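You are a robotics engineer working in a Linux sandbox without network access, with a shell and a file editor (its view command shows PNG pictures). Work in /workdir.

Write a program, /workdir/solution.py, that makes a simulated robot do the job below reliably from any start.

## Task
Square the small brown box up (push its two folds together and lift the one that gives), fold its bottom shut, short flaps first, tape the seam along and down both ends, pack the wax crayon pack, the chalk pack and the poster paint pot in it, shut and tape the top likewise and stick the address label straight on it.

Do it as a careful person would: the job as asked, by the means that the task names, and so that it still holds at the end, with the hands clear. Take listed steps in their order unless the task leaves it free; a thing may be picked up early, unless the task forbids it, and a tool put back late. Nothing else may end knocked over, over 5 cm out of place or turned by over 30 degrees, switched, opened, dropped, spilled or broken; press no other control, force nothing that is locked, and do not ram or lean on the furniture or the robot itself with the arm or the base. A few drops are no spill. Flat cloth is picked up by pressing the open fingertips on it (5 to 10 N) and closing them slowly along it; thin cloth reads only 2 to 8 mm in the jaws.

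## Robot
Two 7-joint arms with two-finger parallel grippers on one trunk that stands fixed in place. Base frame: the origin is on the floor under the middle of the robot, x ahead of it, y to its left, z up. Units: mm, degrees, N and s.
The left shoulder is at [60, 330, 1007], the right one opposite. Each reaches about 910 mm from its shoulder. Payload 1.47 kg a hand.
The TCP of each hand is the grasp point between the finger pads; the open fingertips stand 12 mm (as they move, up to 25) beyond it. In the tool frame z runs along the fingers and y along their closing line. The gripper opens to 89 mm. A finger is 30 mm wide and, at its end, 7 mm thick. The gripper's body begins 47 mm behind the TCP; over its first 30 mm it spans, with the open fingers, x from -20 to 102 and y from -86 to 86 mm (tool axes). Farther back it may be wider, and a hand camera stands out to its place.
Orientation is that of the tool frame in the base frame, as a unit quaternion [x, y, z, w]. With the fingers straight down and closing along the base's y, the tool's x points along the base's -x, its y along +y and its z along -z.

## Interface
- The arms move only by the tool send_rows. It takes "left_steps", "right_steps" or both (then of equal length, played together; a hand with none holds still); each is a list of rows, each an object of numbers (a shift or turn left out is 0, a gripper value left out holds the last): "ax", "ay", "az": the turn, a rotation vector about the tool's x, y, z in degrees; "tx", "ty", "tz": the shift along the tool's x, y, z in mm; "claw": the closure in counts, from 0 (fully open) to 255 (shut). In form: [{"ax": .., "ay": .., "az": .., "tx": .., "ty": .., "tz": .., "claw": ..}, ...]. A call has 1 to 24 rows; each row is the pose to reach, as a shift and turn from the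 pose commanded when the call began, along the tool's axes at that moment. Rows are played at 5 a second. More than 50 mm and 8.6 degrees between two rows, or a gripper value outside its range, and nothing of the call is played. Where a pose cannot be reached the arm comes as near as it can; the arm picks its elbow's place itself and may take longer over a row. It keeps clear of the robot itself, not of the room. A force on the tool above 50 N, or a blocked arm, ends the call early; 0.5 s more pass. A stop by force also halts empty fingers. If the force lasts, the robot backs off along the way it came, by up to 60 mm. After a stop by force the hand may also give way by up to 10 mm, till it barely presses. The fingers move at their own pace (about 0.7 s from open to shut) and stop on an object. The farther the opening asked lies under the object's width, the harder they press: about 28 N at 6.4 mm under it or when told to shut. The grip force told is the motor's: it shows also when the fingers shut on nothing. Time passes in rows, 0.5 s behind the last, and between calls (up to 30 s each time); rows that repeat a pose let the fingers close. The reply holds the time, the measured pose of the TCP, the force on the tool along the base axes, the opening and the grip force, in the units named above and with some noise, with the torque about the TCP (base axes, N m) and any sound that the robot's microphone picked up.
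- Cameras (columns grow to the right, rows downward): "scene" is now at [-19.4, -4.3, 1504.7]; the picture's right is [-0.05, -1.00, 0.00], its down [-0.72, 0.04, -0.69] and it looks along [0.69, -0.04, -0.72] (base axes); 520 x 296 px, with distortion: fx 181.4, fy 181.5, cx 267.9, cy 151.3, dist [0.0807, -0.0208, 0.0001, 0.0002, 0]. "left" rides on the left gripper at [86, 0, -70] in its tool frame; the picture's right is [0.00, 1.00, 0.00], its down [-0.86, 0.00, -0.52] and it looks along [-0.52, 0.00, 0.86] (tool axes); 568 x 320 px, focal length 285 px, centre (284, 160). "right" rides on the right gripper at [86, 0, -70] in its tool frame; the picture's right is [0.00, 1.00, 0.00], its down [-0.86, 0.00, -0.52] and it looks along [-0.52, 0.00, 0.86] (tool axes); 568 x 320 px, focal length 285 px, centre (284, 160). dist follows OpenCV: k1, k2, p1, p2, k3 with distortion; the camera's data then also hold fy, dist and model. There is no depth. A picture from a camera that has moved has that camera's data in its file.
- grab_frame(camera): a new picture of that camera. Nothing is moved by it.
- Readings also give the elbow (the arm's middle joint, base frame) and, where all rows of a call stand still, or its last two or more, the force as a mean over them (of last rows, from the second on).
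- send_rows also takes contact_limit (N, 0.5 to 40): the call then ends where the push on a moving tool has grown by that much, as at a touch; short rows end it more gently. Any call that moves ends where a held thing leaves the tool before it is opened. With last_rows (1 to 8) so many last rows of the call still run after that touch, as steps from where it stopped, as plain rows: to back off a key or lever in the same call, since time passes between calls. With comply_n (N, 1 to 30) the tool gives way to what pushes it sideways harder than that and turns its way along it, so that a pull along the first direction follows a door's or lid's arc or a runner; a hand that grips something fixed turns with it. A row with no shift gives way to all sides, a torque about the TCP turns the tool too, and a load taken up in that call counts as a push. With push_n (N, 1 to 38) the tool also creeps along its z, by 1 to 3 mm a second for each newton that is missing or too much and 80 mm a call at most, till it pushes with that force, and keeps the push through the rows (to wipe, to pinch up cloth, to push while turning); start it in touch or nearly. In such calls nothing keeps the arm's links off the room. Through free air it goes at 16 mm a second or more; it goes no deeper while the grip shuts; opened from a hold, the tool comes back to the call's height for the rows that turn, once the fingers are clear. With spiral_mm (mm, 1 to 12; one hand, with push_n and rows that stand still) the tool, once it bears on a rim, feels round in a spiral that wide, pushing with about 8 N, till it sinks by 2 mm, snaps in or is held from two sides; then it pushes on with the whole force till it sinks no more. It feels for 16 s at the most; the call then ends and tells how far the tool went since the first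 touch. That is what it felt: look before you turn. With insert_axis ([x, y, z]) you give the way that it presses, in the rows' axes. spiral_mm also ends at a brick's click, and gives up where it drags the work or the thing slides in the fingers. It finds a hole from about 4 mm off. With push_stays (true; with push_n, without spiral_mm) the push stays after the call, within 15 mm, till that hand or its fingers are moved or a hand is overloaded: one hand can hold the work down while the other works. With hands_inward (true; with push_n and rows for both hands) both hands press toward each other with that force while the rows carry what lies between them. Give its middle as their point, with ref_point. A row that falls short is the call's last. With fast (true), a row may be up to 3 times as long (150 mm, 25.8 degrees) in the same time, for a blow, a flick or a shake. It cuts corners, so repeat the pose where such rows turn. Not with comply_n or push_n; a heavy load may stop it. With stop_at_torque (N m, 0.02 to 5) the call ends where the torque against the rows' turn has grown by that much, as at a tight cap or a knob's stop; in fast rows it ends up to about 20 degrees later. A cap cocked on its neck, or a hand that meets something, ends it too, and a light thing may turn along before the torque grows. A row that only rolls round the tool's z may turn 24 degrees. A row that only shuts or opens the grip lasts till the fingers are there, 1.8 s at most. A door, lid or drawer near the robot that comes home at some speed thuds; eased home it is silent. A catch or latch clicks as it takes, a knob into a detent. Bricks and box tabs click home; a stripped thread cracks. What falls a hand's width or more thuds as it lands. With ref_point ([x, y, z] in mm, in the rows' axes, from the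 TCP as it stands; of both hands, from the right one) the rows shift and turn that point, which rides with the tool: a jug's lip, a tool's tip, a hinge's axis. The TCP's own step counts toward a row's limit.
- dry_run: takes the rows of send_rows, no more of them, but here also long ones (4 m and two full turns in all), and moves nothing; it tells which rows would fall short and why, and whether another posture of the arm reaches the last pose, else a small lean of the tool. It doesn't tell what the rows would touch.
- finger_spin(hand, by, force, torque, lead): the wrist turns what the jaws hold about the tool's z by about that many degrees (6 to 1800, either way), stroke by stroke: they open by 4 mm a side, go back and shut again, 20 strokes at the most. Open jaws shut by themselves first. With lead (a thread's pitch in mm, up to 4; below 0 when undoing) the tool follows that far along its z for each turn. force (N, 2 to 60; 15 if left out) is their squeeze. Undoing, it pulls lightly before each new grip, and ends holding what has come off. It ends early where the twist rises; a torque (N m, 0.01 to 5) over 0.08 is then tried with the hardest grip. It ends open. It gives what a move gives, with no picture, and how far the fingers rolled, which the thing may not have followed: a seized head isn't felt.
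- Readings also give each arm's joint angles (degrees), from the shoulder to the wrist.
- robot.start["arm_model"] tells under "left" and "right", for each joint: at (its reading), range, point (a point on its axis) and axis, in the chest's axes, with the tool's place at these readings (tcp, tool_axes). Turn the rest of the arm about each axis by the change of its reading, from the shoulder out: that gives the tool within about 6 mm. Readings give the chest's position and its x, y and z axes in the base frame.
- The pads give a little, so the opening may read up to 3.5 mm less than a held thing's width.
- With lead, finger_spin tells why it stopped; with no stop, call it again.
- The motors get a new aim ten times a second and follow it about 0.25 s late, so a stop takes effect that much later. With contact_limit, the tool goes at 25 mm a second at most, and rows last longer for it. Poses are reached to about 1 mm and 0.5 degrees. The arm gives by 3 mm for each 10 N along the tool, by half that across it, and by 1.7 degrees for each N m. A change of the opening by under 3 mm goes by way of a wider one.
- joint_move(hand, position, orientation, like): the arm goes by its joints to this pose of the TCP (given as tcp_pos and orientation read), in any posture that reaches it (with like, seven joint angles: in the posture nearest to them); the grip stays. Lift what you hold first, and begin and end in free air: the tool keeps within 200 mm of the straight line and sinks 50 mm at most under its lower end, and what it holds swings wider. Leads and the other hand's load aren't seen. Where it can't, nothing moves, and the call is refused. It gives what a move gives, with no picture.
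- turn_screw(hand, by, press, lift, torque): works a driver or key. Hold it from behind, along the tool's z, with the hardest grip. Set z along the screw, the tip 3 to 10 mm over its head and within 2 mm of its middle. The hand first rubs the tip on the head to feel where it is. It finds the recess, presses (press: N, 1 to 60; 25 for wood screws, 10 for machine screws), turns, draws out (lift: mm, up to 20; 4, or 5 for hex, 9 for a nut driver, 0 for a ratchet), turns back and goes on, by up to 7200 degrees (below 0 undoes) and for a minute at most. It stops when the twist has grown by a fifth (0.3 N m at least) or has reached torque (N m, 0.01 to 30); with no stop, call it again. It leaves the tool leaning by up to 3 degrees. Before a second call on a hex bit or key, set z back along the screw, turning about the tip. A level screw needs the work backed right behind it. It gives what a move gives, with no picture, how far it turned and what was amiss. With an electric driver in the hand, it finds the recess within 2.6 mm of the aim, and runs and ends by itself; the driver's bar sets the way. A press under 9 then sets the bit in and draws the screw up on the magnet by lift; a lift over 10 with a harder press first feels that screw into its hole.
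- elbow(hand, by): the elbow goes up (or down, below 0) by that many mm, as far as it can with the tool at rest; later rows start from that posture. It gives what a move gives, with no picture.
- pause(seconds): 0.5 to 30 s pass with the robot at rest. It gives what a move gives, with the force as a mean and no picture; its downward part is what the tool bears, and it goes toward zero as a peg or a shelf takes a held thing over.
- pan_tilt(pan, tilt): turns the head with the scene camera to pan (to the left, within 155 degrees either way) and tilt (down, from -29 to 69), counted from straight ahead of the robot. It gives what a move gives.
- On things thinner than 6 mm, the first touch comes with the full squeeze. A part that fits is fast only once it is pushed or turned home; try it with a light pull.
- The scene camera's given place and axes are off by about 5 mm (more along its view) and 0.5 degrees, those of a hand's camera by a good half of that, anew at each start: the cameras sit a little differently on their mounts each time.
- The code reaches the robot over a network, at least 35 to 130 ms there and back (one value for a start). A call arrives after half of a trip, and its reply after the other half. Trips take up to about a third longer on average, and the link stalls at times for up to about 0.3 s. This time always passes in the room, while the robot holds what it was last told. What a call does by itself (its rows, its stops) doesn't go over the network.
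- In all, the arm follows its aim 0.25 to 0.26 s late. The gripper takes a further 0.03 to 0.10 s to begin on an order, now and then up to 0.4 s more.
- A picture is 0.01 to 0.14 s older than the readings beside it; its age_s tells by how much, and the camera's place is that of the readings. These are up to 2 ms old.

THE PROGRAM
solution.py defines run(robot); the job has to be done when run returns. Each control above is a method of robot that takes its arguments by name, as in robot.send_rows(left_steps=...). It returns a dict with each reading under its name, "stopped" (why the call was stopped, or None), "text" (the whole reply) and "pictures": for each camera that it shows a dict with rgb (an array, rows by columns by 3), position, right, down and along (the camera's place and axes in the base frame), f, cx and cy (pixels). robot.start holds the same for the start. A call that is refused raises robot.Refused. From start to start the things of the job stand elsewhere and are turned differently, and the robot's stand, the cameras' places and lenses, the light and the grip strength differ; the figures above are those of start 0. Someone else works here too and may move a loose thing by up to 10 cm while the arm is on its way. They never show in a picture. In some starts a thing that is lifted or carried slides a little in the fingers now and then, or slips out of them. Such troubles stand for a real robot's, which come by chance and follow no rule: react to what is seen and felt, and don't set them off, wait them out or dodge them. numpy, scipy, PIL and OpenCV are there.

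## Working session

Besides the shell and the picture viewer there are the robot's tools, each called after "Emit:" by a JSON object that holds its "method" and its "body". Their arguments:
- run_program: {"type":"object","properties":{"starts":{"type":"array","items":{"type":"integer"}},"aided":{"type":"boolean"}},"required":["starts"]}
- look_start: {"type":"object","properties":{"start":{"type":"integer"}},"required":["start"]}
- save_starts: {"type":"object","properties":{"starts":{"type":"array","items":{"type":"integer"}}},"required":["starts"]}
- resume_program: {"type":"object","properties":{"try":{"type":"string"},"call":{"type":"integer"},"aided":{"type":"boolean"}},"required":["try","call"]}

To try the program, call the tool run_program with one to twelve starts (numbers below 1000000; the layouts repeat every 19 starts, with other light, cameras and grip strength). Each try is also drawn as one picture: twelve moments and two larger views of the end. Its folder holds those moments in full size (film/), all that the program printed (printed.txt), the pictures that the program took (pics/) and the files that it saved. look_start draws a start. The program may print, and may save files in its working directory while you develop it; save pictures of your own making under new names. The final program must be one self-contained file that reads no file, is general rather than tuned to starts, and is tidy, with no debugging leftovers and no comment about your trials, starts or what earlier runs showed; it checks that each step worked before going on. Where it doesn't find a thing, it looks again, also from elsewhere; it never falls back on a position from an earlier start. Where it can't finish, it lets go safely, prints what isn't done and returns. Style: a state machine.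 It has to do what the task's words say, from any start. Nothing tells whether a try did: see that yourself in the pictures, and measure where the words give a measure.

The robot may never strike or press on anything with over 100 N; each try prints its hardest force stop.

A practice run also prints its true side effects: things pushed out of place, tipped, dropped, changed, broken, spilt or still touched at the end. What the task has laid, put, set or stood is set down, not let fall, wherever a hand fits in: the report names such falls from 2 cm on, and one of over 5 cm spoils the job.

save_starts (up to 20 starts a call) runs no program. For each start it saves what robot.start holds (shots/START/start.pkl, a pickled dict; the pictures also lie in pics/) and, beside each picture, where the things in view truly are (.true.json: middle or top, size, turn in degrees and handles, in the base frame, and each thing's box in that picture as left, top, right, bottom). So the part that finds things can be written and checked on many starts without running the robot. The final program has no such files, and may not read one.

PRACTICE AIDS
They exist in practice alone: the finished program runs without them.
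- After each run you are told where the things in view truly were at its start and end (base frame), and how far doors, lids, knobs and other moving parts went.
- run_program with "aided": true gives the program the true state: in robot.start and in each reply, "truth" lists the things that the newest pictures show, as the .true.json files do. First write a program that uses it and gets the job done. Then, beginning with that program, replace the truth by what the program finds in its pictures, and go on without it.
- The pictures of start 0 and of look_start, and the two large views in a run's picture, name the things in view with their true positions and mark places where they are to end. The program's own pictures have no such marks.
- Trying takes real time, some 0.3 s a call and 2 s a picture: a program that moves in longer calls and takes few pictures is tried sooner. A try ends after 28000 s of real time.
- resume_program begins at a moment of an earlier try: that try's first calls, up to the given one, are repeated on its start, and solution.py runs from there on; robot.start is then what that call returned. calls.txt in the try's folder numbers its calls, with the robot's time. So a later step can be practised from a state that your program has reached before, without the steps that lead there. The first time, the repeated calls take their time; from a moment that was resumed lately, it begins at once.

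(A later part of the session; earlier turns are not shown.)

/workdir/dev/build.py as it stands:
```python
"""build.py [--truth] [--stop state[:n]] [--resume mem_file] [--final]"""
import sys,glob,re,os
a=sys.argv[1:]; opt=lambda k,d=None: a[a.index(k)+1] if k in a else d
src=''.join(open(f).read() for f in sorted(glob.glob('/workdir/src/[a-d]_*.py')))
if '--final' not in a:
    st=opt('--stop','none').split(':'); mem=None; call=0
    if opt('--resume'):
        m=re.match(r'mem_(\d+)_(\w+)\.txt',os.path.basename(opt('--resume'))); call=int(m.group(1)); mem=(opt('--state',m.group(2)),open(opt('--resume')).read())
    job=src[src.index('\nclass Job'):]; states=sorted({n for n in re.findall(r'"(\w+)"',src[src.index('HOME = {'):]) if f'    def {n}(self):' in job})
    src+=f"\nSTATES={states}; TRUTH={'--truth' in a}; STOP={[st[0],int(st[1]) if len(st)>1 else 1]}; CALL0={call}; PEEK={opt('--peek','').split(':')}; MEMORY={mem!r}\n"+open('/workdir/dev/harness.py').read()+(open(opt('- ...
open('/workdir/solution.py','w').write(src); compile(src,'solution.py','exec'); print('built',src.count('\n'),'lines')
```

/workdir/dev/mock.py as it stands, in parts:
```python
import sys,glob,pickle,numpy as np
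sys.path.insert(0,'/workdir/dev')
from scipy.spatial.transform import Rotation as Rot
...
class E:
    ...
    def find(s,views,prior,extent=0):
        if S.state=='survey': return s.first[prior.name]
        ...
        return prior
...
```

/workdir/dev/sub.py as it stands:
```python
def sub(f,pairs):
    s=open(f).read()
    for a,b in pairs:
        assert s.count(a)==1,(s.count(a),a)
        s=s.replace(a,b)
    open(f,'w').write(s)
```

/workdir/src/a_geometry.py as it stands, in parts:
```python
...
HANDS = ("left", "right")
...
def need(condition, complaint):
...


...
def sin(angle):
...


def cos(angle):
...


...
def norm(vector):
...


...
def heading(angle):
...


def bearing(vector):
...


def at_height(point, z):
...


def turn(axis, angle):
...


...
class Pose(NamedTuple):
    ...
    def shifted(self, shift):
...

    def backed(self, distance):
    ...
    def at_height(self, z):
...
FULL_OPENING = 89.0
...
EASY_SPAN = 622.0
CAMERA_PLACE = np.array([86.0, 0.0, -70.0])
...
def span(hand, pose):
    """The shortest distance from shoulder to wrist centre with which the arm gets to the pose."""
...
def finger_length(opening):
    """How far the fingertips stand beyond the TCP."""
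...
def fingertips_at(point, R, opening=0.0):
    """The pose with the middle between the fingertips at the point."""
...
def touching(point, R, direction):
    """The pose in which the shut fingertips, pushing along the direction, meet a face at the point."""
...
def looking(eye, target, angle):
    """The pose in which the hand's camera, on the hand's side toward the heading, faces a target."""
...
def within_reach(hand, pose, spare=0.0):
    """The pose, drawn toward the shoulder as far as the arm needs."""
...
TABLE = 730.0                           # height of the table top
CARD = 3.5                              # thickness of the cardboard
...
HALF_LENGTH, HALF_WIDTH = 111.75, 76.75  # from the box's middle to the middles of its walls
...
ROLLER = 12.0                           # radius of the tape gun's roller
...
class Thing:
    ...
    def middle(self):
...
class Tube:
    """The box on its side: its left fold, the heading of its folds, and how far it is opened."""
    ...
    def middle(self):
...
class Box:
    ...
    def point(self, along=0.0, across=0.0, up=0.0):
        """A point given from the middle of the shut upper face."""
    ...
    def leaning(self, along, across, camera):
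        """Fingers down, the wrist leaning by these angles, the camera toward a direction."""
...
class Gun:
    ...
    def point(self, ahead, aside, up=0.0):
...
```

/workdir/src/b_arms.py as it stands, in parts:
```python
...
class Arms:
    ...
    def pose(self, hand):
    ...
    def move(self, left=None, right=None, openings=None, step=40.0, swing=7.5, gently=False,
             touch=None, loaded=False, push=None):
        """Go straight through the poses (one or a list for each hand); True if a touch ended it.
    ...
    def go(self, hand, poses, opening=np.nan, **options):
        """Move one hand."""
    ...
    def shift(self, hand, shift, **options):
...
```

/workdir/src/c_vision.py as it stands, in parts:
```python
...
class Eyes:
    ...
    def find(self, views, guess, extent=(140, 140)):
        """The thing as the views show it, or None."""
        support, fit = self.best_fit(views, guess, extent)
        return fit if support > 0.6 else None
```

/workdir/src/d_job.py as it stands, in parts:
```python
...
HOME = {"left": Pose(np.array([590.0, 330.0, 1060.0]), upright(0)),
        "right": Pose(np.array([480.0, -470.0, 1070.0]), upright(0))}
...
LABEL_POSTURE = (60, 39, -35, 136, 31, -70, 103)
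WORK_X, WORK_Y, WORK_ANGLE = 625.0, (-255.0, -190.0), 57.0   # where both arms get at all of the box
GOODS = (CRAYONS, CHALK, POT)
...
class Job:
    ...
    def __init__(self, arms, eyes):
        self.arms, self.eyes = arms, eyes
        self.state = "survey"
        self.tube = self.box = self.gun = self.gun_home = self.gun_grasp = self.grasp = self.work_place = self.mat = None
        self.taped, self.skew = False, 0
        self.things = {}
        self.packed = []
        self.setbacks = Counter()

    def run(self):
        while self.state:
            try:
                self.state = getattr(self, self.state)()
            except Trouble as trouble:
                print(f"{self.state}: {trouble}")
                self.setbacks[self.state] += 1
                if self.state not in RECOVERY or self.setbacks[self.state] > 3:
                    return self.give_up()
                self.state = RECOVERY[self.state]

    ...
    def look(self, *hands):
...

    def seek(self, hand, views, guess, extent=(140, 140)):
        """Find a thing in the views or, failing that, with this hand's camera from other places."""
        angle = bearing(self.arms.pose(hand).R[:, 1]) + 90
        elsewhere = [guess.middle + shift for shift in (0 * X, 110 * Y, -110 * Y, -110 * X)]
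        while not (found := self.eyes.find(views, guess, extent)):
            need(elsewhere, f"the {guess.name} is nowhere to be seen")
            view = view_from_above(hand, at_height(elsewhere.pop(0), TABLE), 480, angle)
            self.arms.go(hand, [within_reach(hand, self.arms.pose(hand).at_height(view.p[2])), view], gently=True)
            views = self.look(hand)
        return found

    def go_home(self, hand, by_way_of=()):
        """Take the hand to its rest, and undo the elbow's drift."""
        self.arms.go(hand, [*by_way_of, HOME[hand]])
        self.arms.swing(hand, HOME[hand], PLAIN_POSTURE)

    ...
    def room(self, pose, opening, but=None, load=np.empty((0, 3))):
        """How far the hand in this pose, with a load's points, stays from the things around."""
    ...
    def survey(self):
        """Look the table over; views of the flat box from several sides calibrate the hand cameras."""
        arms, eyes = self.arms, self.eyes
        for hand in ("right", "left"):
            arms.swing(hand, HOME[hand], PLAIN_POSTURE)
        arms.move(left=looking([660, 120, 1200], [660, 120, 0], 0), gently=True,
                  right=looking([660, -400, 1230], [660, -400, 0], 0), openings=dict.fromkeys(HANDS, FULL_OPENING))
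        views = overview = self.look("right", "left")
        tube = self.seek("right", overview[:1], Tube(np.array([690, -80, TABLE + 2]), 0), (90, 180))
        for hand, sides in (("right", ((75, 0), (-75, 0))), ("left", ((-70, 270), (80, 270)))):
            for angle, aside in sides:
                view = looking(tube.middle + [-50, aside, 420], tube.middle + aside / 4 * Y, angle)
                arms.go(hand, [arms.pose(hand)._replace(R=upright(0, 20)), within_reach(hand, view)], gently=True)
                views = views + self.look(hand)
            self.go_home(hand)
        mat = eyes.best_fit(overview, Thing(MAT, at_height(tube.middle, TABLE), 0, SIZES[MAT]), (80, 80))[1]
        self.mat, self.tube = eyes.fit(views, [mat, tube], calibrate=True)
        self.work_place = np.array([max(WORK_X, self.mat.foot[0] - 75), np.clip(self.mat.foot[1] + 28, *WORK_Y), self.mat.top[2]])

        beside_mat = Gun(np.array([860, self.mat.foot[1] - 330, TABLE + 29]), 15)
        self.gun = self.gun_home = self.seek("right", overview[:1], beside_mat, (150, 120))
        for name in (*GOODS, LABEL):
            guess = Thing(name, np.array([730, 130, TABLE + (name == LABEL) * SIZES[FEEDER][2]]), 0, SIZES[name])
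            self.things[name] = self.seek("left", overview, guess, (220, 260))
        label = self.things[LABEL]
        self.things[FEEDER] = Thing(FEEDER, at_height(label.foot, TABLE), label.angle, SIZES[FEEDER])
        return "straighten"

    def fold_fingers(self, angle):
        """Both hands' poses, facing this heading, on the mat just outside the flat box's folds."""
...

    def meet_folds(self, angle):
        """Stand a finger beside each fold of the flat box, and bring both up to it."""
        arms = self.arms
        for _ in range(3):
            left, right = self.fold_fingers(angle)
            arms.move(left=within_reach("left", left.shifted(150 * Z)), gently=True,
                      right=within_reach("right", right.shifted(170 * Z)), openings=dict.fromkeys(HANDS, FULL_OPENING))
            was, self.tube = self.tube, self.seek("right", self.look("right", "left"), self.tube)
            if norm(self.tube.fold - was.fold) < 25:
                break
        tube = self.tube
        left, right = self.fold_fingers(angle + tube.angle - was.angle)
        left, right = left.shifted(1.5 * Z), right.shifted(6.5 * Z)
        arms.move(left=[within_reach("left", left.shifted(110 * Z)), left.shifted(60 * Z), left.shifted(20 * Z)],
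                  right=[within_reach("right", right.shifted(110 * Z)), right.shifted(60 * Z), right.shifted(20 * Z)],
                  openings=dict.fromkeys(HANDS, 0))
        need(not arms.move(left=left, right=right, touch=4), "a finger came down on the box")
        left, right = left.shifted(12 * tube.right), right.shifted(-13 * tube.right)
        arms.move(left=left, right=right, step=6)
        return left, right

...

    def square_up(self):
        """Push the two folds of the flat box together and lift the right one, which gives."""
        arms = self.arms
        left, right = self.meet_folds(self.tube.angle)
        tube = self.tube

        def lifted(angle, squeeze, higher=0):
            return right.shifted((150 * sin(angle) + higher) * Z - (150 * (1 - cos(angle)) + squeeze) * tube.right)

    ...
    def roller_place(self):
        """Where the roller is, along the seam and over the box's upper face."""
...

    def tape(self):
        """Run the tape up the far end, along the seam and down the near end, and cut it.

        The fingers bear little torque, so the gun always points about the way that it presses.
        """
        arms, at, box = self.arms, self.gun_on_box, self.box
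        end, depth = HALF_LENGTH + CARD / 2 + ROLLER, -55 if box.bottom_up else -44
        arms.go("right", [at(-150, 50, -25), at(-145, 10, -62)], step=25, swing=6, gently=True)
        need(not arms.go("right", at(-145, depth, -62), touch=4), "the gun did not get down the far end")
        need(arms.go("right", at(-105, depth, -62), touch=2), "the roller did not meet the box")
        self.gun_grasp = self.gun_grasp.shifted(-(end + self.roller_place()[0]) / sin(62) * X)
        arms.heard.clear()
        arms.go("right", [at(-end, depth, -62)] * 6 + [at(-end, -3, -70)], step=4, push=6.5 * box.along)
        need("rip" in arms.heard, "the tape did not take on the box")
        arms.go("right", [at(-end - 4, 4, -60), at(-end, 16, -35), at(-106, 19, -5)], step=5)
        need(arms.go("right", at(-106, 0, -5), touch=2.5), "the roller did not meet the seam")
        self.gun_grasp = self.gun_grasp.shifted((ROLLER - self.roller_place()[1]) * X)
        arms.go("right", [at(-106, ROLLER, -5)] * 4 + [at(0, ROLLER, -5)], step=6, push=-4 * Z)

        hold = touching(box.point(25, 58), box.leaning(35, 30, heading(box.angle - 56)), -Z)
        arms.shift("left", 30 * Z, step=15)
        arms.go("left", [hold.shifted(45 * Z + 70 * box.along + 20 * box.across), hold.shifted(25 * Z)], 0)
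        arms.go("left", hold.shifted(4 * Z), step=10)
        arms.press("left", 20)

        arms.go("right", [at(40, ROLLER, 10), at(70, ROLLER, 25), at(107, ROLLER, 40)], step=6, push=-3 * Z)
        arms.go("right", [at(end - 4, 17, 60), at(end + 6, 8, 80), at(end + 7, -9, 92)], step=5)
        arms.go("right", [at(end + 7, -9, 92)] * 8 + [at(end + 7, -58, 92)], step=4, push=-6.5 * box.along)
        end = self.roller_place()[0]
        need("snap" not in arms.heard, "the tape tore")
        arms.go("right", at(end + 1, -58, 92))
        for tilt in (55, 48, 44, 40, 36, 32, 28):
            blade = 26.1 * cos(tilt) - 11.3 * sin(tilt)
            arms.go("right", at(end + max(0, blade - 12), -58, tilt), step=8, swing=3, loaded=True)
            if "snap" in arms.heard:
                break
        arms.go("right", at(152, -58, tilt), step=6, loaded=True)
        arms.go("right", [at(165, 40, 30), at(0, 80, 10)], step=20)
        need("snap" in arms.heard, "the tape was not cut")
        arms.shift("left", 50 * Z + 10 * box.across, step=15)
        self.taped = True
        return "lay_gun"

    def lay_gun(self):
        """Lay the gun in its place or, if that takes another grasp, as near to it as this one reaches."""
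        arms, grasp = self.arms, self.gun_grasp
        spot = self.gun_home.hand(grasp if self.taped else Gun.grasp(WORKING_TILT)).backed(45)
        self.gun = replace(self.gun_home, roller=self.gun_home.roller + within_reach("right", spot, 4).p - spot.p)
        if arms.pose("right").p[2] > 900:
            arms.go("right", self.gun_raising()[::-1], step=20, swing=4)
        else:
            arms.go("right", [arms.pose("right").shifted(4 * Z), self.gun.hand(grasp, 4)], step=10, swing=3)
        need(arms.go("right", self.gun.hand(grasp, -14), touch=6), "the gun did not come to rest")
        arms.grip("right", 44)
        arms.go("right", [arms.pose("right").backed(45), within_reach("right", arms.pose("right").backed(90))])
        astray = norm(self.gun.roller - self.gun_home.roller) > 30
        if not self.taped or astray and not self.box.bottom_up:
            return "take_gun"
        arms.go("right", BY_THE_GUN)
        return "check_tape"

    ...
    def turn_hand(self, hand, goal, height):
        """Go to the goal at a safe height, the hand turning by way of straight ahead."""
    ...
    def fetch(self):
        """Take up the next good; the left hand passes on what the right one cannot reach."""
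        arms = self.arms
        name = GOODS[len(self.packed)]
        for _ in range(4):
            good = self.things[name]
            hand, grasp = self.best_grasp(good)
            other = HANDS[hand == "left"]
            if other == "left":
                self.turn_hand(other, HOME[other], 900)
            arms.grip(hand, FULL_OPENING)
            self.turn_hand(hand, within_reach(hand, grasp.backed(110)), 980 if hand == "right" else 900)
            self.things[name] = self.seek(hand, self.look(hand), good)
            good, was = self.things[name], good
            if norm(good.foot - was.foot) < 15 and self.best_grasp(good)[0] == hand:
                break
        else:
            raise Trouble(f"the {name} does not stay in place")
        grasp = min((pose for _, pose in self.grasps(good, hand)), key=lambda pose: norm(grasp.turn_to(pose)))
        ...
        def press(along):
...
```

View /workdir/m.png

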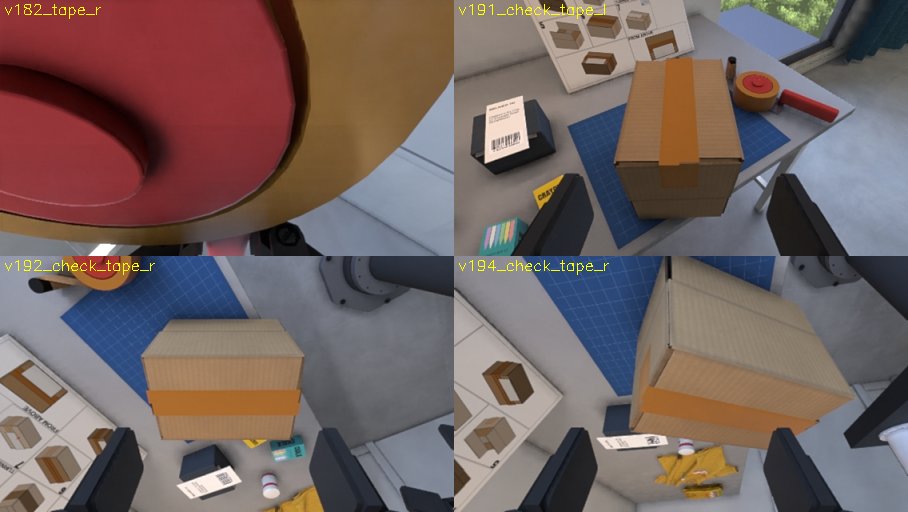

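```bash
cd /workdir; dev/py - <<'E'
import sys; sys.path.insert(0,'/workdir/dev')
from sub import sub
s=open('src/d_job.py').read()
a=s.index("    def tape(self):"); b=s.index("    def lay_gun(self):")
s=s[:a]+'''    def tape(self):
        """Run the tape up the far end, along the seam and down the near end, and cut it.

        The fingers bear little torque, so the gun always points about the way that it presses.
        """
        arms, at, box = self.arms, self.gun_on_box, self.box
        end, low = HALF_LENGTH + CARD / 2 + ROLLER, -52 if box.bottom_up else -43
        lean = next((lean for lean in range(-60, -30) if span("right", at(-137, low, lean)) < EASY_SPAN + 8), -30)
        arms.go("right", [at(-150, 50, -25), at(-137, 10, lean)], step=25, swing=6, gently=True)
        need(not arms.go("right", at(-137, low, lean), touch=4), "the gun did not get down the far end")
        need(arms.go("right", at(-112, low, lean), touch=2, step=2), "the roller did not meet the box")
        self.gun_grasp = self.gun_grasp.shifted((end + self.roller_place()[0]) / sin(-lean) * X)
        arms.heard.clear()
        arms.go("right", [at(6.5 - end, low, lean)] * 4 + [at(8 - end, 0, lean)], step=3, loaded=True)
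        arms.go("right", [at(-end - 4, 3, lean), at(-end, 16, -35), at(-108, 19, -5)], step=5, loaded=True)
        need(arms.go("right", at(-108, -2, -5), touch=2.5, step=2), "the roller did not meet the seam")
        self.gun_grasp = self.gun_grasp.shifted((ROLLER - self.roller_place()[1]) * X)
        arms.go("right", [at(-108, ROLLER, -5)] * 4 + [at(0, ROLLER, -5)], step=6, push=-7 * Z)
        need("rip" in arms.heard, "the tape did not take on the box")

        hold = touching(box.point(25, 58), box.leaning(35, 30, heading(box.angle - 56)), -Z)
        arms.shift("left", 30 * Z, step=15)
        arms.go("left", [hold.shifted(45 * Z + 70 * box.along + 20 * box.across), hold.shifted(25 * Z)], 0)
        arms.go("left", hold.shifted(4 * Z), step=10)
        arms.press("left", 20)

        arms.go("right", [at(40, ROLLER, 10), at(70, ROLLER, 20), at(112, ROLLER, 28)], step=6, push=-7 * Z)
        arms.go("right", [at(end - 6, 20, 50), at(end + 6, 8, 75), at(end + 7, -6, 85)], step=5)
        need(arms.go("right", at(end - 14, -6, 85), touch=2, step=2), "the roller did not meet the near end")
        end = self.roller_place()[0]
        arms.go("right", [at(end - 6, -6, 85)] * 6 + [at(end - 6, -56, 85)], step=3, loaded=True)
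        arms.heard.clear()
        arms.go("right", at(end + 1, -56, 85), loaded=True)
        for tilt in (55, 48, 44, 40, 36, 32, 28):
            blade = 26.1 * cos(tilt) - 11.3 * sin(tilt)
            arms.go("right", at(end - 2 + max(0, blade - ROLLER), -56, tilt), step=8, swing=3, loaded=True)
            if "snap" in arms.heard:
                break
        arms.go("right", at(152, -56, tilt), step=6, loaded=True)
        arms.go("right", [at(165, 40, 30), at(0, 80, 10)], step=20)
        need("snap" in arms.heard, "the tape was not cut")
        arms.shift("left", 50 * Z + 10 * box.across, step=15)
        self.taped = True
        return "lay_gun"

'''+s[b:]
open('src/d_job.py','w').write(s)
sub('src/d_job.py',[("(-255.0, -190.0), 57.0","(-255.0, -190.0), 53.0")])
E
grep -A14 "===== straighten" runs/057_start23/log.txt | cut -c1-60,95-260 | head -24; for i in 0 1 2 3 4 5 6 7 8 9 10 11 12 13 14 15 17 18; do :; done; dev/py - <<'E'
import sys; sys.path.insert(0,'/workdir/dev')
from mock import *
print([(i,round(E(i).first['box'].angle),(E(i).first['box'].middle-E(i).first[M.MAT].foot)[:1].round()[0]) for i in range(19)])
E
```

```text
===== straighten 19
20 L916 t52 |l 567 -153 913 F 0 0 -0 w89 J 39 31 7 94 -28 30-9 49 -13 56 18 61 69 | box[644 -276 734] y-59 t0
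21 LOOK v021_straighten_r box[644 -276 734] y-59 t0 rw=2
22 LOOK v022_straighten_l box[644 -276 734] y-59 t0 rw=2
22 SEE box sup 0.91 681 -339 732 a30.4 opened 2 err 0.4 2.2 
23 L916 t55 |l 569 -149 784 F 0 -0 0 w0 J 43 44 -0 95 -34 16-10 62 -11 57 20 47 67 | box[644 -276 734] y-59 t0 rw=2
24 L916 t57 |l 568 -150 763 F 0 -0 1 w0 J 45 47 -2 94 -35 14 -10 65 -11 55 20 46 67 | box[644 -276 734] y-59 t0 rw=2
25 L916 t58 |l 574 -162 765 F 0 0 -1 w0 J 45 48 -2 91 -34 16-9 62 -11 60 20 45 67 | box[644 -276 734] y-59 t0 rw=2
26 L925 t63 |l 665 -109 766 F 0 -0 0 w0 J 32 54 5 80 -30 18 9 37 -9 105 25 25 56 | box[666 -268 736] y-72 t1 rw=2
27 L927 t65 |l 667 -98 826 F -0 1 -1 w0 J 29 47 8 84 -28 23 -8 31 -12 104 22 33 58 | box[666 -268 734] y-72 t0 rw=2
===== square_up 27
28 L934 t67 |l 686 -105 913 F 1 0 0 w89 J 26 44 14 74 -26 35J -6 31 -17 82 11 69 68 | box[666 -268 734] y-72 t0 rw=2
29 LOOK v029_square_up_r box[666 -268 734] y-72 t0 rw=2
30 LOOK v030_square_up_l box[666 -268 734] y-72 t0 rw=2
30 SEE box sup 0.87 688 -339 732 a17.2 opened 2 err 1.5 0.7 
[(0, -4, np.float64(10.0)), (1, -3, np.float64(-25.0)), (2, 5, np.float64(25.0)), (3, 1, np.float64(-34.0)), (4, 31, np.float64(5.0)), (5, -32, np.float64(-3.0)), (6, 2, np.float64(-25.0)), (7, 10, np.float64(-50.0)), (8, -9, np.float64(-13.0)), (9, -13, np.float64(-51.0)), (10, 0, np.float64(-4.0)), (11, 0, np.float64(-48.0)), (12, -3, np.float64(-21.0)), (13, 2, np.float64(-64.0)), (14, 9, np.float64(-58.0)), (15, 4, np.float64(-11.0)), (16, 0, np.float64(-4.0)), (17, 1, np.float64(-59.0)), (18, -4, np.float64(-27.0))]
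```

```bash
cd /workdir; dev/py - <<'E'
import sys; sys.path.insert(0,'/workdir/dev')
from sub import sub
s=open('src/d_job.py').read()
a=s.index("    def meet_folds(self, angle):"); b=s.index("    def square_up(self):")
s=s[:a]+'''    def face_box(self):
        """Hold a hand over each fold of the flat box, and see whether it lies well for squaring up."""
        arms = self.arms
        left, right = self.fold_fingers(np.clip(self.tube.angle, -15, 6))
        arms.move(left=within_reach("left", left.shifted(150 * Z)), gently=True,
                  right=within_reach("right", right.shifted(170 * Z)), openings=dict.fromkeys(HANDS, FULL_OPENING))
        was, self.tube = self.tube, self.seek("right", self.look("right", "left"), self.tube)
        if norm(self.tube.fold - was.fold) > 25:
            return "face_box"
        roomy = min(self.room(pose, 0) for pose in self.fold_fingers(self.tube.angle)) > 5
        return "square_up" if -15 < self.tube.angle < 6 and (roomy or self.visits["straighten"]) else "straighten"

    def meet_folds(self, angle):
        """Stand a finger beside each fold of the flat box, and bring both up to it."""
        arms, tube = self.arms, self.tube
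        left, right = self.fold_fingers(angle)
        left, right = left.shifted(1.5 * Z), right.shifted(6.5 * Z)
        arms.move(left=[within_reach("left", left.shifted(110 * Z)), left.shifted(65 * Z)],
                  right=[within_reach("right", right.shifted(110 * Z)), right.shifted(65 * Z)],
                  openings=dict.fromkeys(HANDS, 0))
        need(not arms.move(left=left, right=right, touch=4), "a finger did not get down beside the box")
        left, right = left.shifted(12 * tube.right), right.shifted(-13 * tube.right)
        arms.move(left=left, right=right, step=6)
        return left, right

    def straighten(self):
        """Turn the flat box, between two fingers, to lie straight in the mat's middle."""
        arms, tube, goal = self.arms, self.tube, Tube(self.mat.top - 15 * X + 187 * heading(87), -3.0)
        left, right = self.meet_folds(goal.angle)

        def carried(pose, squeeze):
            offset = pose.backed(-finger_length(0)).p - tube.middle
            return [fingertips_at(tube.middle + share * (goal.middle - tube.middle) + turn(Z, share * (goal.angle - tube.angle))
                                  @ (offset + share * squeeze * tube.right), pose.R) for share in np.linspace(0, 1, 9)]

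        skew = abs(sin(goal.angle - tube.angle))
        arms.move(left=carried(left, 14 * skew), right=carried(right.shifted(-14 * tube.right), -8 * skew), step=10, loaded=True)
        apart = {"left": -12 * goal.right, "right": 14 * goal.right}
        arms.move(**{hand: [arms.pose(hand).shifted(apart[hand] + up * Z) for up in (1, 60)] for hand in HANDS}, step=20)
        self.tube = goal
        return "face_box"

'''+s[b:]
a=s.index("    def seek(self, hand"); b=s.index("    def go_home(")
s=s[:a]+'''    def seek(self, hand, views, guess, extent=(140, 140)):
        """Find a thing in the views or, failing that, with this hand's camera from other places."""
        if found := self.eyes.find(views, guess, extent):
            return found
        start = self.arms.pose(hand)
        eye, angle = at_height(start.p + start.R @ CAMERA_PLACE, 1200), bearing(start.R[:, 1]) + 90
        for shift in (-20 * X, 100 * Y - 40 * X, -100 * Y - 40 * X):
            self.arms.go(hand, within_reach(hand, looking(eye + shift, guess.middle, angle)), gently=True)
            if found := self.eyes.find(self.look(hand), guess, np.add(extent, 40)):
                break
        need(found, f"the {guess.name} is nowhere to be seen")
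        self.arms.go(hand, start, gently=True)
        return found

'''+s[b:]
open('src/d_job.py','w').write(s)
sub('src/d_job.py',[
('''        return "straighten"

    def fold_fingers''','''        return "face_box"

    def fold_fingers'''),
("        self.setbacks = Counter()\n","        self.visits, self.setbacks = Counter(), Counter()\n"),
("""            try:
                self.state = getattr""","""            self.visits[self.state] += 1
            try:
                need(self.visits[self.state] < 16, "there is no end to it")
                self.state = getattr"""),
("""        views = overview = self.look("right", "left")
""","""        overview = self.look("right", "left")
        arms.go("left", looking([660, 60, 1200], [820, 60, TABLE], 0), gently=True)
        views = overview = overview + self.look("left")
"""),
])
sub('src/c_vision.py',[("return fit if support > 0.6 else None","return fit if support > (0.58 if guess.name == \"box\" else 0.68) else None")])
E
cat dev/build.py | grep -n STATES; dev/py dev/mock.py 0 2 4 5 7 13 | cut -c1-130 | head -50
```

```text
10:    src+=f"\nSTATES={states}; TRUTH={'--truth' in a}; STOP={[st[0],int(st[1]) if len(st)>1 else 1]}; CALL0={call}; PEEK={opt('--peek','').split(':')}; MEMORY={mem!r}\n"+open('/workdir/dev/harness.py').read()+(open(opt('--extra')).read() if opt('--extra') else '')
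== 0 t 908 calls 371 pics 46 relays 2 guns 4 y -234.81730376948684
   fold_short_flaps1 hands 20 L1061 
   lay_gun1 r table -10 L1219 
   lay_gun2 r span 641 L1216 
   lay_gun2 r table -10 L1219 
   turn_over1 l table -1 L1262 
   turn_over1 l sv 17 L1282 [-36.   7.  42. 133.  25. -19. -25.]
   pass_on1 l table -4 L1397 
   fold_short_flaps2 hands 20 L1061 
   tape2 r tape roll -27 L1178 
   tape2 r gun -25 L1178 
   lay_gun3 r span 641 L1216 
   lay_gun3 r table -10 L1219 
   lay_gun4 r table -10 L1219 
   take_label1 l label feeder 6 L1453 
== 2 t 926 calls 374 pics 46 relays 2 guns 4 y -230.7146023568809
   square_up1 r span 641 L973 
   fold_short_flaps1 hands 20 L1061 
   lay_gun1 r table -10 L1219 
   lay_gun2 r span 638 L1216 
   lay_gun2 r table -10 L1219 
   turn_over1 l table -1 L1262 
   turn_over1 l sv 17 L1282 [-39.   8.  47. 133.  29. -19. -29.]
   fetch1 l chalk pack 7 L1363 
   pass_on1 l sv 3 L1395 [ 15.  28.   8. 108. -96. -11.  79.]
   pass_on1 l chalk pack 4 L1397 
   pass_on1 l table -8 L1397 
   fetch2 l j6 1 L1352 [   9.   50.  -23.   33. -159.  -94.  169.]
   fetch2 l sv 2 L1352 [   9.   50.  -23.   33. -159.  -94.  169.]
   fetch2 l ik 24 L1352 [  10.   46.  -34.   39. -155.  -94.  169.]
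   fetch3 l ik 24 L1352 [  10.   46.  -34.   39. -155.  -94.  169.]
   fetch3 l j6 1 L1352 [  10.   46.  -34.   39. -155.  -94.  169.]
   fetch3 l sv 4 L1352 [  10.   46.  -34.   39. -155.  -94.  169.]
   fetch4 l ik 24 L1354 [  10.   46.  -34.   39. -155.  -94.  169.]
   fetch4 l j6 1 L1353 [  10.   46.  -34.   39. -155.  -94.  169.]
   fetch4 l sv 3 L1354 [  12.   52.  -26.   37. -160.  -94.  172.]
   fetch4 l j7 4 L1354 [  16.   50.  -26.   44. -161.  -89.  171.]
   pass_on2 l j7 1 L1395 [  35.   56.  -38.   54. -148.  -79.  174.]
   pass_on2 l sv 0 L1395 [  48.   74.  -83.   49. -105.  -94.  174.]
   pass_on2 l ik 82 L1396 [  59.   81.  -81.   53. -100.  -85.  174.]
   fetch5 l ik 40 L1352 [  58.   68.  -79.   61. -109.  -85.  174.]
   fetch5 l j7 1 L1352 [  58.   74.  -81.   61. -104.  -85.  174.]
   fetch5 l sv 10 L1352 [  58.   74.  -81.   61. -104.  -85.  174.]
   fold_short_flaps2 l ik 24 L1037 [   6.   45.  -19.   38. -166.  -93.  174.]
   fold_short_flaps2 l j7 1 L1037 [   6.   45.  -19.   38. -166.  -93.  174.]
   fold_short_flaps2 hands 20 L1061 
   tape2 r tape roll -28 L1178 
   tape2 r gun -25 L1178 
   lay_gun3 r span 638 L1216 
   lay_gun3 r table -10 L1219 
```

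```bash
cd /workdir; dev/py - <<'E'
import sys; sys.path.insert(0,'/workdir/dev')
from sub import sub
sub('src/d_job.py',[
("""            other = HANDS[hand == "left"]
            if other == "left":
                self.turn_hand(other, HOME[other], 900)
""","""            if hand == "right" and norm(arms.pose("left").p - HOME["left"].p) > 20:
                self.turn_hand("left", HOME["left"], 900)
                self.go_home("left")
"""),
])
E
dev/py dev/build.py && echo BUILT
```

```text
built 1595 lines
BUILT
```

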